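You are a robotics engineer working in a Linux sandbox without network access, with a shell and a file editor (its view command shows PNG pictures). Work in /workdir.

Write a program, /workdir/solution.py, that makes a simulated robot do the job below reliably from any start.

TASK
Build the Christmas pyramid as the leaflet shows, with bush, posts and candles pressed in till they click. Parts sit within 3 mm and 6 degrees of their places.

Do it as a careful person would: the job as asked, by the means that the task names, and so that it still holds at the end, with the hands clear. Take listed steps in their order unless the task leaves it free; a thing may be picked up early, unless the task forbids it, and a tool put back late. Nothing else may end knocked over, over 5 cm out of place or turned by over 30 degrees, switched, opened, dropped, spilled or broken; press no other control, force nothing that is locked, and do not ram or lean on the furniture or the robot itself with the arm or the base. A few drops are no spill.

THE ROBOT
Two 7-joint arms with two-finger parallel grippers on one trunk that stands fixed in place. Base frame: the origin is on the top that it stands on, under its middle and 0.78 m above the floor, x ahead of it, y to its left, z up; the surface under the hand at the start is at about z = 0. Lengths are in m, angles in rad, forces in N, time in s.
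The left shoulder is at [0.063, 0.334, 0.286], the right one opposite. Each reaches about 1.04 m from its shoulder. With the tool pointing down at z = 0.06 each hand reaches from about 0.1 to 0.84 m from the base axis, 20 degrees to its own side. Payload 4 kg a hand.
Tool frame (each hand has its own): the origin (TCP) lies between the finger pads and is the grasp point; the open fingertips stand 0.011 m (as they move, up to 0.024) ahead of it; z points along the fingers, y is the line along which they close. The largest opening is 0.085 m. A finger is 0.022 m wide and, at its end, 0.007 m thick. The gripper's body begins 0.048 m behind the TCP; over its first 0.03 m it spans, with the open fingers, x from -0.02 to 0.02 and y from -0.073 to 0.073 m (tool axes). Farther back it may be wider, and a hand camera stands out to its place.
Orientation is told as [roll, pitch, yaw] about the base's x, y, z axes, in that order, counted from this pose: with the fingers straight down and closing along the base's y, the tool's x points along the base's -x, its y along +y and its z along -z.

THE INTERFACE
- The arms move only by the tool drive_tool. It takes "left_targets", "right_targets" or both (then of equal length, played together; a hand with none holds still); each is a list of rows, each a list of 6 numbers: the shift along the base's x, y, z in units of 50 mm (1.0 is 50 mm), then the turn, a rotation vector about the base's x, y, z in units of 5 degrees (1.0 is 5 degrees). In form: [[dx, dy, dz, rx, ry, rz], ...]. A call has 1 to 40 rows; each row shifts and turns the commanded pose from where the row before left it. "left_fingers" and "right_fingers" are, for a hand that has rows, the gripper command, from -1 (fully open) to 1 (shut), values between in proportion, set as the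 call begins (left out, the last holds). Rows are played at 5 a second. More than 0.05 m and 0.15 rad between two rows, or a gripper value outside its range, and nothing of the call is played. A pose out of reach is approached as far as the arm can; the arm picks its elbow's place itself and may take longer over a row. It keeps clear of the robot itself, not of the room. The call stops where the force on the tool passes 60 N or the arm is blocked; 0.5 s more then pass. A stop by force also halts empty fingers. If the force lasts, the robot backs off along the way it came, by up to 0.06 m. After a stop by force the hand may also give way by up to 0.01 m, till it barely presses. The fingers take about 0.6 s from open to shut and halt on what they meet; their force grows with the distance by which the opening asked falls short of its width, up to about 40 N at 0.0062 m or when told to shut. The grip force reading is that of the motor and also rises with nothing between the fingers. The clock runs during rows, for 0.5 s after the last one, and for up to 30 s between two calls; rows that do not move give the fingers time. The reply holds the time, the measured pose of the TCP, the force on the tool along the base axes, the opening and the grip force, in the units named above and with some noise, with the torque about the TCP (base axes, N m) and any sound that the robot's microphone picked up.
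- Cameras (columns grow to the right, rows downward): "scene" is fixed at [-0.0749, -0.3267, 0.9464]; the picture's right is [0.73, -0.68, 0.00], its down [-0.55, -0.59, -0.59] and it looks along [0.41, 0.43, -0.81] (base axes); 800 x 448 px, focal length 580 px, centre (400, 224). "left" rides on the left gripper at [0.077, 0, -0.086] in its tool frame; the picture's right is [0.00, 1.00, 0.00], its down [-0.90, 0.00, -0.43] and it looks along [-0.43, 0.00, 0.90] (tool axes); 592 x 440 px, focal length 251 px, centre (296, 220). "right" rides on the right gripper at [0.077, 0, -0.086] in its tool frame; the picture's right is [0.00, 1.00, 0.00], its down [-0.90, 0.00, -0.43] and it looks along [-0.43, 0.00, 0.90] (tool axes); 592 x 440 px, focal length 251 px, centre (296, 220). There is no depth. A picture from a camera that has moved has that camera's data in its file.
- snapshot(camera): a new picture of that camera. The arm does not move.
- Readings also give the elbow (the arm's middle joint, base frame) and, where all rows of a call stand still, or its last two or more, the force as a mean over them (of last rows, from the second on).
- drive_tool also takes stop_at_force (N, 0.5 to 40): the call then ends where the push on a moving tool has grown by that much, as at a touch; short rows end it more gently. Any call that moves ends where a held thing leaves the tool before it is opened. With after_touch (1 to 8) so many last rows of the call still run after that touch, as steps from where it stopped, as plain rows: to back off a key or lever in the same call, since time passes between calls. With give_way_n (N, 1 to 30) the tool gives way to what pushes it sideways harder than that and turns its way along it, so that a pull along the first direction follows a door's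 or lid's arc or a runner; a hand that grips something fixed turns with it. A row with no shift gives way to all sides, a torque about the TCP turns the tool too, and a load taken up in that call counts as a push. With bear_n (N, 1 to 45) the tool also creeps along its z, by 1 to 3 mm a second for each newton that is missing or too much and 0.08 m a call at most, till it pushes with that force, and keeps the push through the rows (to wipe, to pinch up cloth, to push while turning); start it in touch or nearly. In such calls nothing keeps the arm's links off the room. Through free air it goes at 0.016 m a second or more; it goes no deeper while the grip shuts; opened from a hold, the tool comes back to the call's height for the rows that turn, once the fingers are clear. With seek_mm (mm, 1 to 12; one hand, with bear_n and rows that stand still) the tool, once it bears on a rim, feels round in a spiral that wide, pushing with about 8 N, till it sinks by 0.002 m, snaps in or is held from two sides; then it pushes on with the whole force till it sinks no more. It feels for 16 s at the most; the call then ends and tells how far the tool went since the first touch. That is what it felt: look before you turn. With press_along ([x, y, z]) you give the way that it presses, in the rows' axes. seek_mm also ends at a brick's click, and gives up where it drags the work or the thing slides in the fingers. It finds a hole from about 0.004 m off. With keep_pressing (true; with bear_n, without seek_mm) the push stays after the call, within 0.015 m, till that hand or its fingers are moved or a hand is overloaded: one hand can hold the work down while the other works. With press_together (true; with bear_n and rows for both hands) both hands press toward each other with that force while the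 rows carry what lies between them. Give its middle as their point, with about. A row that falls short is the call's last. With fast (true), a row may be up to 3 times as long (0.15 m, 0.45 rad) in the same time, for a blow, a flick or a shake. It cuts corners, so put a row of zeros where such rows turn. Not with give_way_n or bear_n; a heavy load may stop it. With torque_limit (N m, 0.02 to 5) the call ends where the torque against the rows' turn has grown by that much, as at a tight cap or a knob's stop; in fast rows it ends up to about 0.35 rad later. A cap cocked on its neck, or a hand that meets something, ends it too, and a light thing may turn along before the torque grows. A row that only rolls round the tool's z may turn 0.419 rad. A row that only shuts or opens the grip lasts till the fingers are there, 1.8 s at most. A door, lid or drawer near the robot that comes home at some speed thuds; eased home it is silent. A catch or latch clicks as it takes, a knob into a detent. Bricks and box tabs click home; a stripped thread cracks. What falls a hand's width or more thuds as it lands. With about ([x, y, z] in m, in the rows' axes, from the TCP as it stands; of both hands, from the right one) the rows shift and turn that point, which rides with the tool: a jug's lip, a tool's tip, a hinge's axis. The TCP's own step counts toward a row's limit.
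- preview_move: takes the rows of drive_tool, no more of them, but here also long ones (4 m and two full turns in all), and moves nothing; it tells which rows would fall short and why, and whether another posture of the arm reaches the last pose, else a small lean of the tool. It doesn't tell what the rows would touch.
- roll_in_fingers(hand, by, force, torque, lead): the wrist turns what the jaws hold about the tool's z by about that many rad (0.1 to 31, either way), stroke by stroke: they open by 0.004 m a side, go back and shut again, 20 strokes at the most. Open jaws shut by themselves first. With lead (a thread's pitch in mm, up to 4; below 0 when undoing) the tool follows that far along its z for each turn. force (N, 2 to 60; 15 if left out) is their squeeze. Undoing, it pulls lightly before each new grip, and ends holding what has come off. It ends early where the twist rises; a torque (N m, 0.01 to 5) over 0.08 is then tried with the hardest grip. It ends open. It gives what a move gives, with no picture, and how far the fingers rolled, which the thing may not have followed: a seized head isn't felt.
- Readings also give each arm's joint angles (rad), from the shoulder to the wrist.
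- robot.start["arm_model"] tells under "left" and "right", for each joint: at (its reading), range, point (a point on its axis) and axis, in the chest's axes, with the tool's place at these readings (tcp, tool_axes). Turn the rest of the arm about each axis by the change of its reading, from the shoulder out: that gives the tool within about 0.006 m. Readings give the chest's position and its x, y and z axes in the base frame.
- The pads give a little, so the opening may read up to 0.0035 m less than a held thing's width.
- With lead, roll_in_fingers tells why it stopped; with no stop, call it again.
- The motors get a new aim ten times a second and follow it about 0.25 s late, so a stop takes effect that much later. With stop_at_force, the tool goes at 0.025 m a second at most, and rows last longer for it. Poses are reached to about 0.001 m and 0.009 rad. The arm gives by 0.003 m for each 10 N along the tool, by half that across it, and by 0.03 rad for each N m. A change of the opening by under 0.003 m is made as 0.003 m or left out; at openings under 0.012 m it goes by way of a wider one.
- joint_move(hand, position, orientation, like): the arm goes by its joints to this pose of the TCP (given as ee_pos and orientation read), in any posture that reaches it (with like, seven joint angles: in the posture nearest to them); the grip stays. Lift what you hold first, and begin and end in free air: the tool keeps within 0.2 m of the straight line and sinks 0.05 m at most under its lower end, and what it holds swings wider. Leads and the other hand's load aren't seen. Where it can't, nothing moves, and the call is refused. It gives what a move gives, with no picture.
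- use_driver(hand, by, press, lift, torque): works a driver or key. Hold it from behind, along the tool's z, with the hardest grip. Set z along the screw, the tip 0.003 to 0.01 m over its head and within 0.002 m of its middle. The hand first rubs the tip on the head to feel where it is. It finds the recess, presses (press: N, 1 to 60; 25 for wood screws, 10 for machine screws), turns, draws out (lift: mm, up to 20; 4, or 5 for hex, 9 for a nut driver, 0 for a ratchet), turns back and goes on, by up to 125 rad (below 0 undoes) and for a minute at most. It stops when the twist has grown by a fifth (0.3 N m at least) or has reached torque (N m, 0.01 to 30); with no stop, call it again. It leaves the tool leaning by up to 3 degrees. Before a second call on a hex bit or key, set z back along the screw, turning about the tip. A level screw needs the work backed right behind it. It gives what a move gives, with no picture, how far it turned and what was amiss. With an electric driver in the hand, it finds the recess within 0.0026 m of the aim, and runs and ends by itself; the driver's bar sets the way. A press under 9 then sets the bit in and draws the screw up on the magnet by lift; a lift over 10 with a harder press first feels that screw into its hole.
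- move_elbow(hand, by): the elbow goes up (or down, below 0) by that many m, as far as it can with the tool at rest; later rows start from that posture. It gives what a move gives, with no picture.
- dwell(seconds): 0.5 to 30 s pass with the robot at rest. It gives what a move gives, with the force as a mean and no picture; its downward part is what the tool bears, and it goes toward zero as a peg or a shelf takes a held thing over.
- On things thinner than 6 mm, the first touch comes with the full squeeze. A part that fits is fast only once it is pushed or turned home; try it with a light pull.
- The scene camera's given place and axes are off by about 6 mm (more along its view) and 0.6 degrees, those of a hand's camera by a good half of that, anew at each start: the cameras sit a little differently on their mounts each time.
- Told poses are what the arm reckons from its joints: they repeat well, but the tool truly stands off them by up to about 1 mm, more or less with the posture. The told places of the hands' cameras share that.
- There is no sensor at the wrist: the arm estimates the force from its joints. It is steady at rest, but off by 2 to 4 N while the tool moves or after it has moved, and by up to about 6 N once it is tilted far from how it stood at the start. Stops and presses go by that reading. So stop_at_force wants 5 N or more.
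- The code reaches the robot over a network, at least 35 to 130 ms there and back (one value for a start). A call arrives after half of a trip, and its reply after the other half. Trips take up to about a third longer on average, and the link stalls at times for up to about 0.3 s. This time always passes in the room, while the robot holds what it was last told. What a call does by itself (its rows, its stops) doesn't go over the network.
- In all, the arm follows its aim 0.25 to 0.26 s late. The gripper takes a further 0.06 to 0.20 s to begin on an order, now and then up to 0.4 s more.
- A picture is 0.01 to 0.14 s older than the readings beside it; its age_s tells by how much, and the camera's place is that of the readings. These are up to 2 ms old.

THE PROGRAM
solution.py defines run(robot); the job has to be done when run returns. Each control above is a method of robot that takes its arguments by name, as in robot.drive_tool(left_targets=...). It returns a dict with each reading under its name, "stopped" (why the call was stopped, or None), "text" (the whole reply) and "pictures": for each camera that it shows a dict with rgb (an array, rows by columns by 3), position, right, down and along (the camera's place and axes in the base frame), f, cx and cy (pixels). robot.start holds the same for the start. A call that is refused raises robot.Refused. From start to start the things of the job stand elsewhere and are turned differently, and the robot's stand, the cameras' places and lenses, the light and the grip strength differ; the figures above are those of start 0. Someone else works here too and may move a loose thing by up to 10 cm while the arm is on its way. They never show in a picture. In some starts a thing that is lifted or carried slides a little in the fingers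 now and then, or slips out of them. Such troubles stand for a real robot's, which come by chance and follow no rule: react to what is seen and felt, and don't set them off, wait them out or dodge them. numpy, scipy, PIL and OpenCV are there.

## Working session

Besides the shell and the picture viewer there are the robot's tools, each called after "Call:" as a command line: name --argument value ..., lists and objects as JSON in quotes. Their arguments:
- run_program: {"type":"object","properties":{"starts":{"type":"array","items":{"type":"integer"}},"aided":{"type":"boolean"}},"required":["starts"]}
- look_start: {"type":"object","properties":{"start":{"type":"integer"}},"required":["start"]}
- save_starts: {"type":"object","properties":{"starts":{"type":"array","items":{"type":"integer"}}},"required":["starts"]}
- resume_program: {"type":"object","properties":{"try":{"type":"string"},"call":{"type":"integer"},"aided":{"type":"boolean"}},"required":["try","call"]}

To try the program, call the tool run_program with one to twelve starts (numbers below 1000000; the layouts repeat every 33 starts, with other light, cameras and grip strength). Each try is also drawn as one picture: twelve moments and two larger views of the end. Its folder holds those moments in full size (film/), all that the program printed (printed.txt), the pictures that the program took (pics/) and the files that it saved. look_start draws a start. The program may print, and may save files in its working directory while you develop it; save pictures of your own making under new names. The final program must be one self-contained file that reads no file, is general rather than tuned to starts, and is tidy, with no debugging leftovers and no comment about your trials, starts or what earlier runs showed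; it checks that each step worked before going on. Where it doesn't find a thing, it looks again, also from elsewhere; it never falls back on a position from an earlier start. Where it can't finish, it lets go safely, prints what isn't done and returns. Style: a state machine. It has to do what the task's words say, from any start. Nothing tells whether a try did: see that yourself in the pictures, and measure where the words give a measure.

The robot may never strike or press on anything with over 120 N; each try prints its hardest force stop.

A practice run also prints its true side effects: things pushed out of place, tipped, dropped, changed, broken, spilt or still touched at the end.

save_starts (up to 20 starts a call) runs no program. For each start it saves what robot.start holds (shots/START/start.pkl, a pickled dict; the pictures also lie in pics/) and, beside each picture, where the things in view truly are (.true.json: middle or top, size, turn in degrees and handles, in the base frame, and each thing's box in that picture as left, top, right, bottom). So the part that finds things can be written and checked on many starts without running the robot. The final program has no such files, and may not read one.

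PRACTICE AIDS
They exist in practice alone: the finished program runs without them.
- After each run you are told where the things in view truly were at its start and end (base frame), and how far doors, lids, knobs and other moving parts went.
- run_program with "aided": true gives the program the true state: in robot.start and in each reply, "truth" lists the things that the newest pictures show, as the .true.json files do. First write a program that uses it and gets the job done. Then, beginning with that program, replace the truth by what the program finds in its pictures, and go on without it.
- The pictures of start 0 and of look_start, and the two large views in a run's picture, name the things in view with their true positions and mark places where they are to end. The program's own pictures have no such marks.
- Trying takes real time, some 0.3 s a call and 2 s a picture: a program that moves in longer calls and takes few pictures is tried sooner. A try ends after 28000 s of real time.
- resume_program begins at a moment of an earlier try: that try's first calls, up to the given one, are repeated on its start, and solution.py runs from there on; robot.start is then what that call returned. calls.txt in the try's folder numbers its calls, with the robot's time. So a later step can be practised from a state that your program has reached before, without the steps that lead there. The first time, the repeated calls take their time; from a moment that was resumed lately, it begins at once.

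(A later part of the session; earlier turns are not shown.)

```bash
cd /workdir && cat src/80_job.py
```

```text
# ---------------------------------------------------------------- the job

class State(enum.Enum):
    SURVEY = enum.auto()        # look over the whole table
    SEARCH = enum.auto()        # look round one spot
    FIND = enum.auto()          # bring the list of parts up to date from those pictures
    CHOOSE = enum.auto()        # plan the leaflet's next step
    APPROACH = enum.auto()      # hover over the part and measure it
    FLATTEN = enum.auto()       # lay a vane that lies on its blade's edge flat
    GRASP = enum.auto()
    ALIGN = enum.auto()         # carry it over its seat and measure both, with the other hand looking on
    INSERT = enum.auto()
    SET_DOWN = enum.auto()      # put it on the mat, to be gripped anew
    RELEASE = enum.auto()
    CHECK = enum.auto()         # see that it sits in its seat
    PRESS = enum.auto()         # press on a part that has not clicked yet
    SQUARE = enum.auto()        # turn the turntable or the hub back to where the leaflet has it
    INSPECT = enum.auto()       # look round the finished pyramid
    RECOVER = enum.auto()
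    FINISH = enum.auto()
    END = enum.auto()


SURVEY_SPOTS = [(0.23, 0.57, 0), (0.40, 0.52, 10), (0.40, 0.32, 10), (0.40, 0.10, 10), (0.25, 0.08, 0)]
HOPS = np.concatenate([[0 * X], 1.1 * MM * circle(8)[[0, 4, 2, 6, 1, 5, 3, 7]], 2.1 * MM * circle(12)])
LEEWAYS = (0.0, 0.008, 0.016, 0.025, 0.04, 0.06, 0.1)   # by which a hand may reach in among the clutter for a part
HOVER = 0.02    # the height over its seat's mouth at which a part is measured
PLAY = 1 * DEG  # by which a rotor lags behind the part that it is turned by
MOST_SECONDS, MOST_MISHAPS, MOST_DETOURS, MOST_SEARCHES, MOST_TRIES = 3300, 40, 12, 6, 4
TROUBLES = (Failed, ArithmeticError, LookupError, ValueError)   # the latter from pictures that show too little


class Job:
    def __init__(self, robot):
        self.link = Link(robot)
        self.hands = [Hand(self.link, name) for name in HANDS]
        self.hands[0].other, self.hands[1].other = self.hands[::-1]
        self.world = World(self.hands)
        self.planner = Planner(self.world)
        self.hand = self.hands[0]       # the one that works; the other is parked or looks on
        self.watched = False
        self.plan = self.part = None
        self.stance = None              # while the fingers are round a part
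        self.views, self.box, self.spot = [], None, None
        self.mishaps, self.mirages = [], []
        self.unheard = []               # parts that are down in their seats, but were not heard to click
        self.surveys = self.searches = self.approaches = self.tries = self.detours = self.squarings = 0
        self.inspected = False

    @property
    def strain(self):
        """The share of its patience that the job has used up."""
        return max(self.link.readings["t"] / MOST_SECONDS, len(self.mishaps) / MOST_MISHAPS, self.detours / MOST_DETOURS)

    @property
    def quitting(self):
        return self.strain >= 1

    def run(self, state=State.SURVEY):
        while state is not State.END:
            checkpoint(self, state)  #dev
            try:
                state = getattr(self, "on_" + (state if self.strain < 1.1 else State.FINISH).name.lower())()
            except TROUBLES as trouble:
                if not isinstance(trouble, Failed): log('EXCEPTION', traceback.format_exc())  #dev
                print(f"{state.name.lower()}: {trouble}")
                log('FAILED', state.name, trouble)  #dev
                self.mishaps.append(state)
                state = State.RECOVER

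    # ------------------------------------------------------------ moving and looking

    def park(self, hand):
        self.watched = False
        if gap(hand.tool, hand.parking)[0] > 0.02:
            go(self.world, hand, hand.parking)

    def use(self, hand):
        self.park(hand.other)
        self.hand = hand

    def look_from(self, tools):
        views = []
        for tool in tools:
            try:
                go(self.world, self.hand, tool)
            except NoWay as trouble:
                log('skipped view', trouble)  #dev
                continue
            views.append(self.hand.look())
        return views

    def look_round(self, point, distance, stride):
        self.use(self.hand)
        self.link.thudded, self.tries = False, 0
        if len(ring(self.world, self.hand, point, distance)) < 5:
            self.use(min(self.hands, key=lambda hand: math.dist(hand.arm.shoulder, point)))
        self.views = self.look_from(ring(self.world, self.hand, point, distance)[::stride])
        self.box, self.spot = around(point, 0.2), None

    def calibrate_camera(self):
        foot, mount = self.world.first(FOOT), self.hand.mount
        views = self.look_from(ring(self.world, self.hand, foot.middle, 0.35))
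        if len(views) < 4:
            raise Failed("too few views of the foot")
        foot.place = calibrate(mount, views, FOOT.shape, foot.place)
        spots = carry(foot.place, 0.04 * circle(40) + 0.02 * Z)
        colours = np.concatenate([view.lookup(view.rgb, view.project(spots)) for view in views])
        mount.cast[:2] = np.median(tones(colours), 0)[:2] - FOOT_TONE
        mount.known = True
        log('calibrated', self.hand.name, len(views), eul(mount.error), eul(foot.place), mount.cast, min(refine(FOOT.shape, foot.place, [v], [.001] * 6, slacks=(1, 1, .8)).score for v in views))  #dev

    def call_onlooker(self):
        """Brings the other hand to where it sees the held part from the side."""
        seated = self.goal() @ inverse(self.hand.grip)
        for tool in side_views(self.world, self.hand, [seated, shifted(seated, BACK * self.plan.put.away)])[:4]:
            try:
                travel(self.world, self.hand.other, tool)
            except NoWay as trouble:
                log('no side view', trouble)  #dev
                continue
            self.watched = True
            log('onlooker', tooleul(tool), detail=True)  #dev
            return

    def side_view(self):
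        """The onlooker's picture, in a list that is empty if there is no onlooker."""
        views = [self.hand.other.look()] if self.watched else []
        for view in views:
            register(self.world, view)
        return views

    def track_host(self, views):
        """Measures the spindle or the rotor that the held part is to go on."""
        world, kind = self.world, self.part.kind
        host = SPINDLE if kind in THREADED else STEPS[kind].parent
        if host is SPINDLE:
            return track_spindle(world, views)
        return host is FOOT or track_rotor(world, world.first(host), views)

    # ------------------------------------------------------------ fitting a part

    def goal(self):
        """The seat's pose, turned as the plan has the part go in."""
        kind, put = self.part.kind, self.plan.put
        place = self.world.first(STEPS[kind].parent).place @ STEPS[kind].seats[put.site.seat]
        if not kind.folds:
            return spun_like(place, put.place)
        return min(likenesses(kind, place), key=lambda like: gap(like, put.place)[1])

    def off_plan(self):
        """Whether the hand would stand elsewhere at the seat than where it is known to have room."""
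        return not np.less(gap(self.goal() @ inverse(self.hand.grip), self.plan.put.tool), (6 * MM, 4.5 * DEG)).all()

    def replan(self, to_seat=True):
        """Finds a way to put the part as it is now held into a seat, or else on the mat."""
        self.use(self.hand)
        planner, grasp = self.planner, replace(self.plan.grasp, tool=inverse(self.hand.grip), turns_into=None)
        choices = [planner.spare_sites, planner.seats][:1 + grasp.firm][::-1 if to_seat and not self.quitting else 1]
        put = next(filter(None, (planner.stance(self.hand, grasp, sites(self.part)) for sites in choices)), None)
        if not put:
            raise Failed(f"no place to put the {self.part.kind.name}")
        self.plan = Plan(self.hand, grasp, self.plan.take, put)
        log('REPLAN', put.site.seat, put.cost, tooleul(put.tool))  #dev
        return State.SET_DOWN if put.site.seat is None else State.ALIGN

    def steer(self, place):
        """Brings the held part's lower end to a pose more finely than the arm's own steps."""
        hand, tilt = self.hand, np.zeros(3)
        hand.move(place @ inverse(hand.grip), 0.06)
        for _ in range(3):
            miss = level(place[:3, 3] - hand.held[:3, 3])
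            log('  miss', miss * 1000, detail=True)  #dev
            if np.linalg.norm(miss) < 0.4 * MM:
                break
            lever = hand.held[2, 3] - hand.tool[2, 3]
            spin = np.cross(Z, miss) / lever
            if np.linalg.norm(miss) > 0.7 * MM or np.linalg.norm(tilt + spin) > 1.6 * DEG or abs(lever) > 0.07:
                hand.step(miss)
            else:
                hand.step(np.zeros(3), spin)
                tilt += spin

    def work_in(self, way, spare=2 * MM):
        """Lowers the held part by a vector, or to within `spare` of that; where it stands on a rim, it tries beside."""
        hand, down = self.hand, unit(way)
        end, last = hand.tool[:3, 3] + way, HOPS[0]
        for hop in HOPS[:21 if self.tries else 9]:
            if hop.any():
                hand.drive([np.r_[-2.5 * MM * down, 0, 0, 0], np.r_[hop - last, 0, 0, 0]])
            hand.sink(down, (end - hand.tool[:3, 3]) @ down)
            log('  in', np.linalg.norm(way) * 1000, 'hop', hop[:2] * 1000, 'left', (end - hand.tool[:3, 3]) @ down * 1000, 'off', (hand.held[:3, 3] - self.goal()[:3, 3]) * 1000, detail=not hop.any() and (end - hand.tool[:3, 3]) @ down < spare)  #dev
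            if (end - hand.tool[:3, 3]) @ down < spare or self.link.clicked:
                return
            if not hop.any(): show('blocked', hand.look(), [(self.part.kind.shape, hand.held)], (), hand.held[:3, 3]); log('  truth', truth_of(self.link, self.part))  #dev
            last = hop
        raise Failed(f"the {self.part.kind.name} does not go in")

    def thread(self, goal):
        """Passes the held part over the spindle's tip and shoulder."""
        spindle = self.world.first(SPINDLE).place
        self.steer(pose(carry(spindle, (TIP + 3 * MM) * Z), goal[:3, :3]))
        self.work_in(-11 * MM * spindle[:3, 2])
        self.work_in(-(TIP - SHOULDER - 3 * MM) * spindle[:3, 2])

    def reach_in(self, stance, tool):
        self.hand.move(shifted(tool, 0.03 * stance.away))
        self.stance = stance
        self.hand.move(tool, 0.05, stop_at_force=12)

    def let_go(self):
        stance, self.stance, self.hand.load = self.stance, None, None
        self.hand.open(stance.opening)
        self.hand.move(shifted(self.hand.tool, BACK * stance.away), 0.06)

    def count_as_fitted(self):
        part, step = self.part, STEPS[self.part.kind]
        part.parent, part.seat = self.world.first(step.parent), self.plan.put.site.seat
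        part.place = step.resting(part.parent, part.seat)
        if part.kind in (TURNTABLE, HUB):
            part.place = spun_like(part.place, self.hand.tool @ self.hand.grip)
        part.fast = step.clicks and self.link.clicked

    def askew(self):
        """By how much the part's full rotor is turned from where the leaflet has it."""
        rotor = self.part.parent
        if rotor.kind not in THREADED or len(self.world.fitted(self.part.kind)) < self.part.kind.count:
            return 0.0
        wanted = self.world.first(FOOT).place @ STEPS[rotor.kind].seats[0]
        return wrap(yaw_of(rotor.place) - yaw_of(wanted), 2 * math.pi / rotor.kind.folds)

    def undone(self):
        """The parts that are not known to be home, in the leaflet's order."""
        home = {kind: sum(t.fast or not step.clicks for t in self.world.fitted(kind)) for kind, step in STEPS.items()}
        return [kind for kind in STEPS for _ in range(kind.count - home[kind])]

    # ------------------------------------------------------------ states

    def on_survey(self):
        world, self.views = self.world, []
        aside, yaw = (0.04 * math.sin(2.1 * self.surveys) * (X + Y), math.pi + 0.4 * math.sin(1.3 * self.surveys))
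        self.surveys += 1
        for hand in sorted(self.hands, key=lambda hand: hand is not self.hand):
            self.use(hand)
            self.views += self.look_from([pose(aside + (x, y * hand.side, 0.3), tool_turn(yaw, pitch * DEG))
                                          for x, y, pitch in SURVEY_SPOTS])
            if not world.first(FOOT):
                fits = search(FOOT, self.views, (0.2, 0.55, -0.3, 0.35), world)
                log('foot', [f.score for f in fits[:2]])  #dev
                if fits and fits[0].score > 0.2:
                    world.add(FOOT, min(likenesses(FOOT, fits[0].place), key=lambda place: abs(yaw_of(place))))
            if world.first(FOOT) and not hand.mount.known:
                self.calibrate_camera()
        if not all(hand.mount.known for hand in self.hands):
            raise Failed("the foot has not been seen by both hands")
        foot = world.first(FOOT).place
        if not world.mat:
            world.mat = find_mat(self.views, foot)
            world.fence()
        self.box, self.spot = (0.03, 0.62, foot[1, 3] - 0.55, foot[1, 3] + 0.6), None
        return State.FIND

    def on_search(self):
        self.look_round(self.spot, 0.3, 2)
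        return State.FIND

    def on_inspect(self):
        self.inspected = True
        self.look_round(self.world.first(FOOT).middle + 0.1 * Z, 0.3, 1)
        return State.FIND

    def on_find(self):
        world = self.world
        review_fitted(world, self.views)
        for thing in review_loose(world, [t for t in world.things if not t.parent and t.kind is not FOOT], self.views):
            world.remove(thing)
        leads = find_missing(world, self.views, self.box, self.mirages)
        self.views = []
        suspects = [t.middle for t in world.things if t.doubts]
        if self.quitting or not (suspects or any(world.missing(kind) for kind in STEPS)):
            return State.CHOOSE
        self.searches += 1
        if self.searches > MOST_SEARCHES:
            return State.CHOOSE
        self.spot = next(iter(leads + suspects), None)
        return State.SEARCH if self.spot is not None and self.searches % 2 else State.SURVEY

    def on_choose(self):
        world, undone = self.world, self.undone()
        world.fence()
        if self.quitting or not undone:
            return State.FINISH if self.quitting or self.inspected else State.INSPECT
        if self.link.thudded or self.tries >= MOST_TRIES:
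            self.spot = world.first(FOOT).middle
            return State.SEARCH
        kind = undone[0]
        self.part = next((t for t in world.fitted(kind) if STEPS[kind].clicks and not t.fast), None)
        if self.part:
            return State.PRESS
        loose = world.loose(kind)
        if not loose:
            return State.SURVEY if self.searches <= MOST_SEARCHES else State.FINISH
        in_the_way = [t for t in loose if np.linalg.norm(level(t.middle - world.first(FOOT).middle)) < 0.11]
        near_clutter = any(world.zone_room(carry(t.place, kind.shape.sparse)).min() < 0.04 for t in loose)
        for leeway in LEEWAYS if near_clutter else LEEWAYS[:1]:
            world.fence(leeway)
            self.plan = self.planner.next_move(in_the_way[:1] or loose, self.hand)
            if self.plan:
                break
        else:
            world.fence()
            self.spot = loose[self.searches % len(loose)].middle
            self.searches += 1
            print(f"no way to take a {kind.name} to its place")
            return State.SEARCH if self.searches <= MOST_SEARCHES else State.FINISH
        self.part, self.tries = self.plan.take.site.thing, 0
        p = self.plan; log('PLAN', kind.name, p.hand.name, 'seat', p.put.site.seat, 'cost', p.take.cost, p.put.cost, 'grasp', tooleul(p.grasp.tool), 'take', tooleul(p.take.tool), round(p.take.opening * 1000), 'put', tooleul(p.put.tool), round(p.put.opening * 1000))  #dev
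        return State.APPROACH

    def on_approach(self):
        world, take, grasp, part = self.world, self.plan.take, self.plan.grasp, self.part
        self.use(self.plan.hand)
        self.hand.open(take.opening)
        self.approaches += 1
        point, place, views = carry(take.place, grasp.point), take.place, []
        for last, leeway in ((False, (15 * MM, 25 * DEG)), (True, (5 * MM, 7 * DEG))):
            hover = shifted(place @ grasp.tool, BACK * take.away)
            if last:
                go(world, self.hand, hover)
                views.append(self.hand.look())
            else:
                views = self.look_from(viewpoints(world, self.hand, hover, point, [part], 1))
            if not views:
                continue
            others = occluders(world, part)
            fit = best_fit(locate(part.kind, start, views, world, others) for start in (take.place, place)[:1 + last])
            latest = refine(part.kind.shape, fit.place, views[-1:], [0.5 * MM] * 3 + [1 * DEG] * 3, others, (1, 0.8))
            log('close', fit.score, fit.count, 'latest', latest.score, latest.count, 'moved', eul(inverse(take.place) @ fit.place), truth_of(self.link, Thing(part.kind, fit.place)), detail=fit.score > 0.55)  #dev
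            show('close', views[-1], [(part.kind.shape, fit.place)], occluders(world, part))  #dev
            if last and fit.score < 0.38 or latest.count > 50 and latest.score < 0.25:
                self.spot = part.middle
                self.mirages.append((part.kind, part.place))
                world.remove(part)
                raise Failed(f"the {part.kind.name} is not where it was")
            if fit.score > 0.5 or last:
                part.place = place = fit.place if part.kind.folds else spun_like(fit.place, take.place)
            if not np.less(gap(place @ grasp.tool, take.tool), leeway).all():
                log('replanning', gap(place @ grasp.tool, take.tool))  #dev
                if self.approaches > 1:
                    self.planner.failures.append((self.hand, take.tool))
                return State.CHOOSE
        near = [t for t in world.things if not t.parent and t.kind is not FOOT and t is not part and math.dist(t.middle, point) < 0.08]
        review_loose(world, near, views)
        self.approaches = 0
        return State.GRASP if grasp.width else State.FLATTEN

    def on_flatten(self):
        hand, part, (low, high) = self.hand, self.part, blade_edges(self.part.place)
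        width, outward = math.dist(low, high), unit(level(high - low))
        angles = np.linspace(math.asin((high - low)[2] / width), 3.5 * MM / width, 14)
        arc = [low + width * (math.cos(angle) * outward + math.sin(angle) * Z) - 2 * MM * outward for angle in angles]
        log('FLATTEN', hand.name, tooleul(hand.tool), eul(self.part.place), truth_of(self.link, self.part))  #dev
        self.detours, self.spot = self.detours + 1, part.middle
        self.world.remove(part)
        hand.move(part.place @ self.plan.grasp.tool, 0.05, stop_at_force=12)
        try:
            hand.follow([shifted(hand.tool, point - carry(part.place, self.plan.grasp.point)) for point in arc])
        except NoWay:
            self.world.stands.append((VANE_HOLDER.shape, pose(arc[-1] - 4 * MM * Z)))
        hand.step(BACK * Z)
        return State.SEARCH

    def on_grasp(self):
        hand, part, grasp = self.hand, self.part, self.plan.grasp
        tool = part.place @ grasp.tool
        lack = 1 * MM - self.world.height(jaws_shape(half_mm(grasp.width)), tool)
        self.reach_in(self.plan.take, shifted(tool, max(0.0, lack) * Z))
        off = inverse(tool) @ hand.tool
        hand.shut()
        log('grasped', hand.opening * 1000, 'of', grasp.width * 1000, eul(off), hand.reading('wrist_force'), detail=True)  #dev
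        if not grasp.held.width - 4 * MM < hand.opening < grasp.width + 3 * MM:
            raise Failed(f"the fingers missed the {part.kind.name}")
        miss = pose(off[:3, 3] * (1, 0, 1), turn(rotvec(off) * Y))
        hand.load, hand.grip, hand.girth = part, inverse(grasp.held.tool @ miss), min(hand.opening, grasp.held.width)
        self.plan.grasp, self.stance, aside = grasp.held, None, self.plan.take.site.aside
        if aside.any():
            log('ASIDE', aside * 1000)  #dev
            hand.step(aside[2] * Z, speed=0.03)
            hand.step(level(aside), stop_at_force=12)
        hand.step(self.world.way_out(part) * Z, speed=0.06)
        if grasp.turns_into and hand.opening > grasp.held.width + 2.5 * MM:
            hand.grip, self.plan.grasp = inverse(grasp.tool @ miss), grasp
            self.planner.jams += 1
            return self.replan()
        return State.SET_DOWN if self.plan.put.site.seat is None else State.ALIGN

    def on_align(self):
        world, hand, kind = self.world, self.hand, self.part.kind
        step = STEPS[kind]

        def above(height):
            return self.goal() @ pose((step.depth + height) * Z) @ inverse(hand.grip)

        hosts = world.all(step.parent) + world.all(BUSH) + world.all(SPINDLE) * (kind in THREADED)
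        tools = viewpoints(world, hand, above(HOVER), carry(self.goal(), step.depth * Z), hosts, 1 + (self.tries > 0))
        views = self.look_from(tools) or self.look_from([above(HOVER + 0.04)])
        if views and not track_foot(world, views):
            views += self.look_from(ring(world, hand, world.first(FOOT).middle, 0.4)[::3])
            track_foot(world, views)
        if self.off_plan():
            return self.replan()
        go(world, hand, above(HOVER))
        views.append(hand.look())
        foot_seen = track_foot(world, views)
        if self.off_plan():
            return self.replan()
        self.call_onlooker()
        side = self.side_view()
        if not (foot_seen or side and track_foot(world, side)):
            raise Failed("the foot is not seen")
        if not self.track_host(views + side):
            raise Failed(f"the {kind.name}'s seat is not seen")
        fit = fit_grip(world, hand, views[-1:] + side)
        for v in views[-1:] + side: show('grip', v, [(kind.shape, fit.place)], occluders(world, self.part))  #dev
        if not side: log('UNWATCHED', fit.score)  #dev
        if fit.score < 0.35:
            raise Failed(f"the {kind.name} is not seen in the fingers")
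        hand.grip = inverse(hand.tool) @ fit.place
        self.part.place = fit.place
        return self.replan() if self.off_plan() else State.INSERT

    def on_insert(self):
        hand, kind, goal = self.hand, self.part.kind, self.goal()
        step, axis, self.link.clicked = STEPS[kind], goal[:3, 2], False
        if kind in (TURNTABLE, BEAM):
            self.thread(goal)
        if kind is not TURNTABLE:
            self.steer(goal @ pose((0.018 if kind is BEAM else step.depth + 3 * MM) * Z))
        way = goal[:3, 3] - 1.5 * MM * axis - hand.held[:3, 3]
        self.work_in(way if kind is TURNTABLE else way @ axis * axis, 1.5 * MM + min(0.45 * step.depth, 5 * MM))
        if step.clicks and not self.link.clicked:
            hand.sink(-axis, 0.02, force=28 if hand.tool[2, 2] < -0.95 else 16)
            log('  pressed', self.link.clicked, (hand.held[:3, 3] - goal[:3, 3]) * 1000, detail=self.link.clicked)  #dev
        return State.RELEASE

    def on_set_down(self):
        hand, put = self.hand, self.plan.put
        self.detours += 1
        go(self.world, hand, shifted(put.tool, 0.025 * Z))
        hand.move(shifted(put.tool, 0.015 * Z), 0.05, stop_at_force=12)
        hand.sink(-Z, 0.016, force=3)
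        as_planned = gap(hand.held, put.place)[1] < 10 * DEG
        self.part.place, self.stance = put.place, put
        self.let_go()
        if put.site.steady and as_planned:
            return State.CHOOSE
        self.spot = level(self.part.middle)
        self.world.remove(self.part)
        return State.SEARCH

    def on_release(self):
        self.count_as_fitted()
        self.plan.put.tool, self.stance = inverse(self.part.parent.place) @ self.hand.tool, self.plan.put
        self.searches, self.detours, self.squarings, self.inspected = 0, 0, 0, False
        self.let_go()
        self.part.fast = STEPS[self.part.kind].clicks and self.link.clicked
        return State.CHECK

    def on_check(self):
        world, part = self.world, self.part
        views = [self.hand.look(), *self.side_view()]
        for again in (False, True):
            if again:
                views += self.look_from(viewpoints(world, self.hand, self.hand.tool, part.middle, [part], 2))
            if part.parent.kind in THREADED:
                track_rotor(world, part.parent, views)
            if in_seat(world, part, views) or part.fast:
                log('FITTED', part.kind.name, part.seat, truth_of(self.link, part), 'askew', self.askew() / DEG)  #dev
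                return State.SQUARE if abs(self.askew()) > 3 * DEG and self.squarings < 3 else State.CHOOSE
        part.doubts, self.spot = SURE, part.middle
        raise Failed(f"the {part.kind.name} is not seen in its seat")

    def on_press(self):
        part, self.link.clicked = self.part, False
        rest, top = STEPS[part.kind].resting(part.parent, part.seat), part.kind.shape.skin[:, 2].max() * Z
        self.plan = self.planner.poke(Site(part, part.place), carry(part.place, top) + 6 * MM * Z, (0,), self.hand)
        proud = 0.0
        if self.plan:
            hand, over = self.plan.hand, self.plan.take.tool
            self.use(hand)
            go(self.world, hand, shifted(over, BACK * Z))
            hand.shut()
            hand.move(over, 0.05, stop_at_force=12)
            hand.sink(-Z, 0.034, force=46)
            proud = (carry(hand.tool, fingertip(0) * Z) - carry(rest, top))[2]
            hand.move(shifted(over, 0.03 * Z))
            log('  top press', self.link.clicked, proud * 1000)  #dev
        if not self.link.clicked:
            if part.doubted or proud > 3 * MM:
                part.parent = part.seat = None
                raise Failed(f"the {part.kind.name} is not down in its seat")
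            self.unheard.append(part)
        part.place, part.fast, part.doubts = rest, True, 0
        return State.CHOOSE

    def on_square(self):
        world, hand, rotor, put = self.world, self.hand, self.part.parent, self.plan.put
        self.squarings += 1
        angle, centre, tool = -self.askew() - math.copysign(PLAY, self.askew()), rotor.place[:3, 3], rotor.place @ put.tool
        turns = [np.r_[0, 0, 0, angle * share * Z] for share in np.linspace(0, 1, 2 + int(abs(angle) / (2.5 * DEG)))]
        tools, shape = [nudge(tool, by, centre) for by in turns], hand_shape(half_mm(put.opening))
        fixed = [t.body for t in world.things if t is not rotor and t.parent is not rotor]
        log('SQUARE', angle / DEG)  #dev
        if hand.arm.glide(hand.joints, *tools) is None or any(
                nearness(shape, t, fixed) < 2 * MM or world.zone_room(carry(t, shape.sparse)).min() < 0 for t in tools):
            return State.CHOOSE
        go(world, hand, shifted(tool, BACK * put.away))
        self.reach_in(put, tool)
        hand.shut()
        hand.follow(tools[1:])
        world.shift(rotor, nudge(rotor.place, np.r_[0, 0, 0, -self.askew() * Z], centre))
        self.let_go()
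        return State.CHECK

    def on_recover(self):
        world, hand, failed = self.world, self.hand, self.mishaps[-1]
        if not world.mat:
            return State.FINISH if self.quitting or self.surveys > MOST_SEARCHES else State.SURVEY
        if hand.has_lost_load:
            hand.load, self.spot = None, level(self.part.middle)
            if failed is State.INSERT:
                self.count_as_fitted()
                self.part.doubts = SURE
            else:
                world.remove(self.part)
            hand.step(BACK * Z, speed=0.06)
        if hand.load:
            self.tries += 1
            if self.tries > 1:
                self.planner.failures.append((hand, self.plan.put.tool))
            if world.room(hand, hand.tool) < 0.012:
                hand.step(world.way_out(self.part) * Z, speed=0.05)
            return self.replan(self.tries < MOST_TRIES)
        if self.stance:
            self.let_go()
        elif world.room(hand, hand.tool) < 1 * MM:
            hand.step(0.03 * Z, speed=0.05)
        if failed in (State.APPROACH, State.GRASP):
            self.planner.failures.append((self.plan.hand, self.plan.take.tool))
        return State.CHOOSE if self.spot is None or self.quitting else State.SEARCH

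    def on_finish(self):
        hand, undone = self.hand, self.undone()
        try:
            if hand.load and not hand.has_lost_load:
                hand.sink(-Z, self.world.height(*hand.load.body), force=3)
                hand.load = None
                hand.open(hand.opening + 0.012)
                hand.step(BACK * Z, speed=0.06)
            hand.load = None
            self.park(hand)
            self.park(hand.other)
        except TROUBLES as trouble:
            print(f"finish: {trouble}")
        faults = [kind.name for kind in undone] + [f"{t.kind.name} (no click heard)" for t in self.unheard]
        faults += [f"{t.kind.name} (not seen in its seat)" for t in self.world.things if t.doubted]
        print("not done: " + ", ".join(faults) if faults else "the pyramid is built")
        return State.END


def run(robot):
    Job(robot).run()
```

```bash
cd /workdir && cat src/70_plan.py
```

```text
# ---------------------------------------------------------------- the leaflet's steps, and ways to grip

@dataclass
class Step:
    kind: Kind
    parent: Kind
    seats: list         # poses in the parent's frame
    depth: float        # the way from the first touch to the seat
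    clicks: bool = False
    droop: float = 0.0  # by which the part sags in its seat once it is let go

    def resting(self, parent, number):
        return parent.place @ self.seats[number] @ pose(rotation=turn(Y * self.droop))


def seat(x, y, z, yaw=0.0):
    return pose(np.array([x, y, z]) * MM, turn(Z * yaw))


SHOULDER, TIP = 152.5 * MM, 176 * MM    # heights on the spindle
STEPS = {step.kind: step for step in (
    Step(BUSH, FOOT, [seat(0, 0, 20)], 8 * MM, clicks=True),
    Step(SPINDLE, FOOT, [seat(0, 0, 23)], 20 * MM),
    Step(TURNTABLE, SPINDLE, [seat(0, 0, 25, math.pi)], 151 * MM),
    Step(SPRUCE, TURNTABLE, [seat(*at, 6) for at in SPRUCE_RINGS], 6 * MM),
    Step(POST, FOOT, [seat(*at, 20) for at in POST_SOCKETS], 10 * MM, clicks=True),
    Step(BEAM, FOOT, [seat(0, 0, 152, math.pi / 2)], 47 * MM),
    Step(CANDLE, FOOT, [seat(*at, 20) for at in CANDLE_CUPS], 11 * MM, clicks=True),
    Step(HUB, SPINDLE, [pose(SHOULDER * Z)], TIP - SHOULDER),
    Step(VANE, HUB, [shifted(frame, 6 * MM * Z) for frame in VANE_SOCKETS], 12 * MM, droop=4.7 * DEG))}
THREADED = (TURNTABLE, BEAM, HUB)   # these go over the spindle


@dataclass(eq=False)
class Grasp:
    tool: np.ndarray    # in the part's frame
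    point: np.ndarray
    width: float
    cost: float
    firm: bool = True   # good enough to fit the part with, not only to move it
    turns_into: object = None

    @property
    def held(self):
        """The grasp as it is once the fingers have shut."""
        return self.turns_into or self


def pinch(point, width, reach, pitches, cost=0.0, yaws=(0,), roll=0, firm=True):
    """Grasps on a point of a part, with the fingertips `reach` mm beyond it."""
    point, grasps = np.array(point) * MM, []
    for yaw, pitch in itertools.product(yaws, pitches):
        rotation = turn(X * roll * DEG) @ tool_turn(yaw * DEG, pitch * DEG)
        tool = pose(point + (reach * MM - fingertip(width * MM)) * rotation[:, 2], rotation)
        grasps.append(Grasp(tool, point, width * MM, cost + abs(pitch) / 30, firm))
    return grasps


def righting(roll, reach, cost):
    """Grasps that meet a fallen vane's stem aslant; it rolls upright between the fingers, and its blade rises a little."""
    point, pitches = (14, 0, 18.5), SLANTS[:7]
    return [replace(aslant, turns_into=upright) for yaw, way in ((0, 1), (180, -1))
            for aslant, upright in zip(pinch(point, 13, reach, pitches, cost, (yaw,), roll, firm=False),
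                                       pinch(point, 7.9, reach, np.add(pitches, way * roll / 8), cost, (yaw,)))]


def pokes(site, point, pitches):
    """Ways to set the shut fingertips on a point in the room, as grasps on the thing at a site."""
    grasps, back = [], inverse(site.place)
    for yaw, pitch in itertools.product(steps(8, 1) * 2 * math.pi if site.thing.kind.folds else (0,), pitches):
        rotation = tool_turn(yaw, pitch * DEG)
        lowest = np.array([-11 * MM * np.sign(pitch), 0, fingertip(0)])
        grasps.append(Grasp(back @ pose(point - rotation @ lowest, rotation), carry(back, point), 0.0, abs(pitch) / 15))
    return grasps


def blade_edges(place):
    """The lower and the higher edge of a vane's blade, near its end."""
    return sorted(carry(place @ BLADE_FRAME, MM * np.array([(80, 20, 0), (80, -20, 0)])), key=lambda point: point[2])


SLANTS = (0, 12, -12, 25, -25, 40, -40, 55, -55)
STEEP = (48, -48, 55, -55, 62, -62)     # for raising a part that lies
ACROSS = (90, -90, 70, -70, 110, -110)  # for moving it as it lies
UNDER = (125, -125, 135, -135)          # for a part that lies upside down


def along(*spots):
    """Grasps for moving a slim part as it lies, each at a height on it and with its width there."""
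    return [grasp for rank, (height, width) in enumerate(spots)
            for grasp in pinch((0, 0, height), width, 4, ACROSS[:2], 0.3 * rank, firm=False)
            + pinch((0, 0, height), width, 1.5, ACROSS, 0.3 * rank + 0.5, firm=False)]


def endwise(length, *offsets):
    """Grasps on the two ends of a short part that lies, with the fingers set off to the side by so many mm."""
    return [grasp for offset, reach in itertools.product(offsets, (3, -3))
            for grasp in pinch((offset, 0, length / 2), length, reach, (0,), 1.5, roll=90, firm=False)]


GRASPS = {
    BUSH: pinch((0, 0, 17), 19.8, 6, (0,))
    + pinch((0, 0, 19), 19.8, 3, SLANTS[1:5], 0.5)
    + pinch((0, 0, 12.5), 19.8, 0.5, STEEP, firm=False)
    + pinch((0, 0, 10.5), 19.8, 0.5, UNDER, firm=False)
    + along((11.5, 19.8), (3, 19.8), (20, 19.8))
    + endwise(23, 0, 8, -8),
    SPINDLE: pinch((0, 0, 120), 7.6, 15, SLANTS)
    + pinch((0, 0, 75), 7.6, -1.5, STEEP, 1.0)
    + along((70, 7.6), (42, 7.6), (105, 7.6), (12, 7.6), (143, 7.6)),
    TURNTABLE: pinch((0, 0, 21), 20, 4, (50, 58, -42), yaws=(0, 60))
    + pinch((0, 0, 20), 20, 9, (0,), yaws=(0, 30, 60, 90)),
    SPRUCE: pinch((0, 0, 26), 22.4, 7, SLANTS)
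    + pinch((0, 0, 26), 22.4, 2.5, STEEP, 1.0)
    + along((21, 24), (32, 22.4), (8, 25), (-1, 16.8)),
    POST: pinch((0, 0, 100), 16, 15, (0,))
    + pinch((0, 0, 105), 16, 8, SLANTS[1:], 0.5)
    + pinch((0, 0, 100), 16, 0, STEEP, 1.0)
    + pinch((0, 0, 70), 15, 0, STEEP, 2.0)
    + along((72, 15), (48, 15.5), (96, 15.5), (20, 17), (122, 17)),
    BEAM: pinch((0, 0, 7), 26, 4, (0,))
    + pinch((0, 0, 7), 26, 1.5, (0, 12, -12), 0.5)
    + pinch((30, 0, 7), 26, 4, (0,), 0.8, (0, 180))
    + pinch((0, 0, 9), 26, 1.5, (25, -25), 0.5)
    + [grasp for x, pitch in itertools.product((0, 45, 70), SLANTS)
       for grasp in pinch((x, 0, 5.5 + abs(pitch) / 6.5), 26, 1.5, (pitch,), 1.0, (0, 180), firm=False)],
    CANDLE: pinch((0, 0, 45), 13.6, 15, (0,))
    + pinch((0, 0, 48), 13.6, 6, SLANTS[1:], 0.7)
    + pinch((0, 0, 42), 13.6, -1.5, STEEP, 1.0)
    + along((33, 13.6), (56, 13.6), (8, 13.6)),
    HUB: pinch((0, 0, 28), 17.2, 7, (0,), yaws=(0, 30))
    + pinch((0, 0, 30), 17.2, 4, SLANTS[1:5], 0.7)
    + pinch((0, 0, 29), 17.2, 4, STEEP[:2], 1.0, (0, 30), firm=False)
    + pinch((0, 0, 3), 58, 5, ACROSS[:1] + UNDER[:1], 1.0, (0, 15, 30, 45), firm=False),
    VANE: pinch((14, 0, 18.5), 7.9, 4, SLANTS[:5], 0, (0, 180))
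    + pinch((14, 0, 18.5), 7.9, 1.5, SLANTS[:7], 0.5, (0, 180))
    + righting(18, 4, 0.6) + righting(32, 4, 0.8) + righting(32, 2, 1.2) + righting(44, 2.5, 2.0)
    + pinch((35, 0, 19.3), 28, 4, SLANTS[:7], 1.0, (0, 180), 30, firm=False)
    + pinch((85, 0, 19.3), 42, 2, SLANTS, 2.0, (0, 180), 30, firm=False)
    + [grasp for x, width in ((35, 28), (60, 36), (85, 42))
       for grasp in pinch((x, 0, 19.3), width, 3, [180 + slant for slant in SLANTS], -3, (0, 180), 30, firm=False)]
    + [grasp for roll, width in ((70, 12.6), (87, 11.4), (-92, 11.4))
       for grasp in pinch((17, 0, 18.5), width, 2.5, SLANTS[:7], 2.0, (0, 180), roll, firm=False)]
    + pinch((0, 0, 0), 10, 2, ACROSS, 0.5, (90, 270), firm=False)
    + pinch((0, 0, 5), 7.8, 1.5, UNDER + (145, -145), 0, (0, 180), firm=False)
    + pinch((0, 0, 4), 7.8, 4, (180,), -4, (0, 180), firm=False),
}


# ---------------------------------------------------------------- choosing a hand, a grasp and where they go

BACK = 0.05         # how far from a part a hand comes in and draws off
AWKWARD = 12.0      # the cost of a wrist that is bent backward and would straighten as the hand rises


@dataclass(eq=False)
class Site:
    """A place where a thing is or could be put."""
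    thing: Thing
    place: np.ndarray
    rise: float = 0.025     # how far straight up the hand has to be free
    seat: int = None
    cost: float = 0.0
    steady: bool = True     # it stays as it is put there
    aside: np.ndarray = field(default_factory=lambda: 0 * Z)    # the shift that has to come before the rise


@dataclass(order=True)
class Stance:
    """One way for a hand to stand at a site; its opening and its way off are set once it has been judged."""
    cost: float
    site: Site = field(compare=False)
    place: np.ndarray = field(compare=False)
    tool: np.ndarray = field(compare=False)
    opening: float = field(compare=False, default=None)
    away: np.ndarray = field(compare=False, default=None)


@dataclass
class Plan:
    hand: Hand
    grasp: Grasp
    take: Stance
    put: Stance


def likenesses(kind, place):
    """The poses that look like this one; of a round part that lies, the first has its x axis downward."""
    if not kind.folds and place[2, 2] < 0.9:
        place = place @ pose(rotation=turn(Z * math.atan2(-place[2, 1], -place[2, 0])))
    return [place @ spin for spin in kind.turns()]


class Stances:
    """The stances for one hand and grasp, cheapest first, each judged only when its turn comes."""

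    def __init__(self, planner, hand, grasp, sites):
        self.planner, self.world, self.hand, self.grasp, self.sites = planner, planner.world, hand, grasp, sites
        self.queue = None

    @property
    def bound(self):
        return 0.0 if self.queue is None else self.queue[0].cost if self.queue else math.inf

    @property
    def best(self):
        return self.queue[0] if self.queue and self.queue[0].away is not None else None

    def advance(self):
        if self.queue is None:
            self.queue = sorted(self.reachable())
            return
        stance = heapq.heappop(self.queue)
        choice = min(self.ways_in(stance), key=lambda way: way[0], default=None)
        if choice:
            stance.cost, stance.opening, stance.away = stance.cost + choice[0], *choice[1:]
            heapq.heappush(self.queue, stance)

    def prune(self):
        """Drops the stances at sites that are no longer wanted."""
        if self.queue:
            self.queue = sorted(stance for stance in self.queue if stance.site in self.sites)

    def cheapest(self):
        while self.bound < math.inf and not self.best:
            self.advance()
        return self.best

    def reachable(self):
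        for site in self.sites:
            for place in likenesses(site.thing.kind, site.place):
                tool = place @ self.grasp.tool
                across = -self.hand.side * tool[1, 3]
                if self.grasp.turns_into and lean_of(place) < 20 * DEG:
                    continue
                if tool[2, 2] < -0.35 and across < 0.22 and self.world.height(jaws_shape(half_mm(self.grasp.width)), tool) > 1.2 * MM:
                    joints, cost = self.hand.arm.best(tool)
                    if cost < 8:
                        if abs(joints[4]) > 1.6 and self.hand.arm.glide(joints, shifted(tool, 0.22 * Z)) is None:
                            cost += AWKWARD
                        cost += site.cost + 0.1 * abs(joints - self.hand.joints).max() + 0.8 * (1 + tool[2, 2])
                        yield Stance(cost + self.planner.distrust(self.hand, tool), site, place, tool)

    def room(self, stance, opening, offsets):
        shape, least = hand_shape(half_mm(opening)), math.inf
        for offset in offsets:
            tool = shifted(stance.tool, offset)
            least = min(least, self.world.clearance(shape, tool, self.hand.other.parked_links, stance.site.thing))
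            if least < 1.5 * MM or self.world.height(shape, tool) < 1.2 * MM:
                return 0.0
        return least

    def clears_part(self, stance, opening, away):
        shape, part = hand_shape(half_mm(opening)), [(stance.site.thing.kind.shape, stance.place)]
        return all(nearness(shape, shifted(stance.tool, d * away), part) > 0.8 * MM for d in (0, 0.006, 0.013, 0.022, 0.035))

    def ways_in(self, stance):
        """The openings and directions that have room at a stance, each with what its nearness to things costs."""
        tool, arm, rise, aside = stance.tool, self.hand.arm, stance.site.rise, stance.site.aside
        way_out = [share * aside for share in np.arange(0, np.linalg.norm(aside), 0.015) / max(np.linalg.norm(aside), MM)]
        way_out += [aside + up * Z for up in (0, rise, *np.arange(0.012, rise, 0.025), rise + 0.03)]
        least = self.room(stance, self.grasp.width, way_out)
        joints = arm.best(tool)[0]
        if not least or self.world.forearm_room(self.hand, joints) < 0.01:
            return
        if any(arm.glide(joints, shifted(tool, by)) is None for by in (-BACK * tool[:3, 2], aside + (rise + 0.05) * Z)):
            return
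        other_arm = self.hand.other.parked_links
        robot = min(self.world.robot_room(hand_shape(20), shifted(tool, up * Z), other_arm) for up in (0, 0.1))
        if robot < 4 * MM:
            return
        for slack in (8 * MM, 5 * MM, 3 * MM) if self.grasp.width else (0.0,):
            opening = self.grasp.width + 2 * slack
            for away in (Z, -tool[:3, 2]) if tool[2, 2] > -0.99 else (-tool[:3, 2],):
                room = min(least, self.room(stance, opening, [d * away for d in (0, 0.015, 0.03, BACK)]))
                if room and self.clears_part(stance, opening, away):
                    cost = 3 * max(0.0, 1 - room / 0.012) ** 2 + 1.5 * max(0.0, 1 - robot / 0.05) + 60 * (8 * MM - slack)
                    yield cost, opening, away
                    if room >= min(least, 0.008):
                        return


class Planner:
    """Finds ways to move parts; it grows wary of stances that went wrong."""

    def __init__(self, world):
        self.world, self.failures = world, []
        self.jams = 0   # how often a vane did not roll upright in the fingers

    def distrust(self, hand, tool):
        return 2.0 * sum(other is hand and bool(np.less(gap(tool, failed), (0.025, 0.35)).all())
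                         for other, failed in self.failures)

    def seats(self, thing):
        """The free seats for a part; those that keep a rotor balanced cost less."""
        step = STEPS[thing.kind]
        taken = [t.seat for t in self.world.fitted(thing.kind)]
        sites = [Site(thing, self.world.first(step.parent).place @ place, step.depth + 0.01, number)
                 for number, place in enumerate(step.seats) if number not in taken]
        for site in sites if step.parent is HUB else ():
            site.cost = 0.7 * np.linalg.norm(sum(step.seats[number][:3, 0] for number in [site.seat, *taken]))
        return sites

    def spare_sites(self, thing, attitudes=None):
        """Free places on the mat at which a part can be set down to be gripped anew."""
        world, kind = self.world, thing.kind
        slab, place = world.mat
        half = slab.solids[0].outline.max(0) - 0.04
        spots = carry(place, list(itertools.product(np.arange(-half[0], half[0], 0.02), np.arange(-half[1], half[1], 0.02), [0])))
        cloud = np.concatenate([carry(where, shape.sparse) for shape, where in world.bodies(thing)])
        room = np.array([(np.linalg.norm(level(cloud - spot), axis=1) - 0.3 * cloud[:, 2]).min() for spot in spots])
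        room = np.minimum(room, np.minimum(world.zone_room(spots) - 0.04, 0.12)) - 0.3 * np.maximum(0, 0.24 - spots[:, 0])
        sites = []
        for _ in range(5):
            spot, cost = spots[room.argmax()], 10 * (0.12 - room.max())
            room[np.linalg.norm(spots - spot, axis=1) < 0.08] = -1
            for rank, (roll, pitch) in enumerate(kind.spares if attitudes is None else attitudes):
                for yaw in (0,) if (roll, pitch) == (0, 0) and not kind.folds else steps(8, 1) * 2 * math.pi / max(kind.folds, 1):
                    lying = laid(kind.shape, rest_turn(yaw, roll, pitch), spot)
                    if nearness(kind.shape, lying, world.bodies(thing)) > 0.012:
                        sites.append(Site(thing, lying, cost=cost + 2 * rank + 2 * max(0.0, lying[0, 2]),
                                          steady=(roll, pitch) in kind.rests))
        return sites

    def plans(self, takes, puts, active, limit, grasps=None):
        """For each of the sites to put a part at, the cheapest plan that brings it there; the cheapest of these first."""
        to_seat, puts = any(site.seat is not None for site in puts), list(puts)
        grasps = grasps or [grasp for grasp in GRASPS[takes[0].thing.kind] if grasp.held.firm or not to_seat]
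        ways = [(grasp.cost + 0.7 * (hand is not active) + self.jams * bool(grasp.turns_into), Stances(self, hand, grasp, takes),
                 Stances(self, hand, grasp.held if to_seat else grasp, puts)) for grasp in grasps for hand in self.world.hands]
        while puts:
            cost, take, put = min(((c + t.bound + p.bound, t, p) for c, t, p in ways), key=lambda way: way[0])
            if cost > limit:
                return
            if take.best and put.best:
                log('cost', cost, take.best.cost, put.best.cost, detail=True)  #dev
                yield Plan(take.hand, take.grasp, take.best, put.best)
                puts.remove(put.best.site)
                for _, _, stances in ways:
                    stances.prune()
            else:
                (take if not take.best and (put.best or take.bound <= put.bound) else put).advance()

    def fit(self, takes, active):
        """The cheapest plan that takes a part straight to a seat."""
        return next(self.plans(takes, self.seats(takes[0].thing), active, 12.0), None)

    def set_down(self, take, active, spare, then=None):
        """A plan that sets a part down at one of some sites from which there is a way on."""
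        plans = itertools.islice(self.plans([take], spare, active, 20.0), 10)
        return next((plan for plan in plans if not then or then(plan.put.site, plan.hand)), None)

    def regrip(self, take, active):
        return self.set_down(take, active, self.spare_sites(take.thing), lambda site, hand: self.fit([site], hand))

    def right(self, take, active):
        """A plan that leaves an overturned part more nearly the right way up."""
        kind = take.thing.kind
        better = [a for a in kind.spares + kind.tips if lean_of(rest_turn(0, *a)) < lean_of(take.place) - 30 * DEG]
        return self.set_down(take, active, self.spare_sites(take.thing, better))

    def flatten(self, take, active):
        """A plan that presses on the raised edge of a fallen vane's blade, if that has room to come down."""
        low, high = blade_edges(take.place)
        if take.thing.kind is not VANE or not 35 * DEG < lean_of(take.place) < 100 * DEG or high[2] - low[2] < 6 * MM:
            return None
        landing = low + math.dist(low, high) * unit(level(high - low)) + 5 * MM * Z
        landing = landing + np.outer((-0.035, -0.015, 0.01), take.place[:3, 0])
        if min(shape.distance(carry(inverse(where), landing)).min() for shape, where in self.world.bodies(take.thing)) < 9 * MM:
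            return None
        if max(self.world.floor(point, VANE) for point in landing) > low[2] + 5 * MM:
            return None
        return self.poke(take, high + 8 * MM * Z, (0, 20, 35), active)

    def swivel(self, take, active):
        """A plan that moves an overturned part, as it lies, to where it can be flattened or righted."""
        rest = max(take.thing.kind.rests, key=lambda a: rest_turn(0, *a)[2] @ likenesses(take.thing.kind, take.place)[0][2, :3])
        return self.set_down(take, active, self.spare_sites(take.thing, [rest]),
                             lambda site, hand: self.flatten(site, hand) or self.right(site, hand))

    def make_room(self, take, active):
        """A plan that takes away a loose part which keeps the hands from this one."""
        world, thing, everything = self.world, take.thing, self.world.things

        def ways(without):
            world.things = [t for t in everything if t not in without]
            count = sum(bool(self.stance(hand, grasp, [take])) for grasp in GRASPS[thing.kind] for hand in world.hands)
            world.things = everything
            return count

        near = sorted((t for t in everything if t.kind in STEPS and not t.parent and t is not thing),
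                      key=lambda t: nearness(thing.kind.shape, thing.place, [t.body], 0.2))[:3]
        at_present = ways(())
        for blockers in (*itertools.combinations(near, 1), *itertools.combinations(near, 2), near):
            for blocker in blockers if ways(blockers) > at_present else ():
                aside = [site for site in self.spare_sites(blocker) if math.dist(site.place[:3, 3], thing.middle) > 0.15]
                plan = self.set_down(self.site_of(blocker), active, aside)
                if plan:
                    return plan
        return None

    def site_of(self, thing):
        aside = self.world.way_aside(thing)
        return Site(thing, thing.place, self.world.way_out(thing, aside), aside=aside)

    def next_move(self, things, active):
        """A plan that fits one of these loose parts, or else brings that nearer."""
        takes, ways = [self.site_of(thing) for thing in things], (self.flatten, self.regrip, self.right, self.swivel, self.make_room)
        detours = (way(take, active) for way in ways for take in takes)
        return self.fit(takes, active) or next(filter(None, detours), None)

    def poke(self, site, point, pitches, active):
        """A plan that brings shut fingertips to a point over a thing."""
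        sites = [Site(site.thing, site.place)]
        return next(self.plans(sites, sites, active, 20.0, pokes(site, point, pitches)), None)

    def stance(self, hand, grasp, sites):
        return Stances(self, hand, grasp, sites).cheapest()
```

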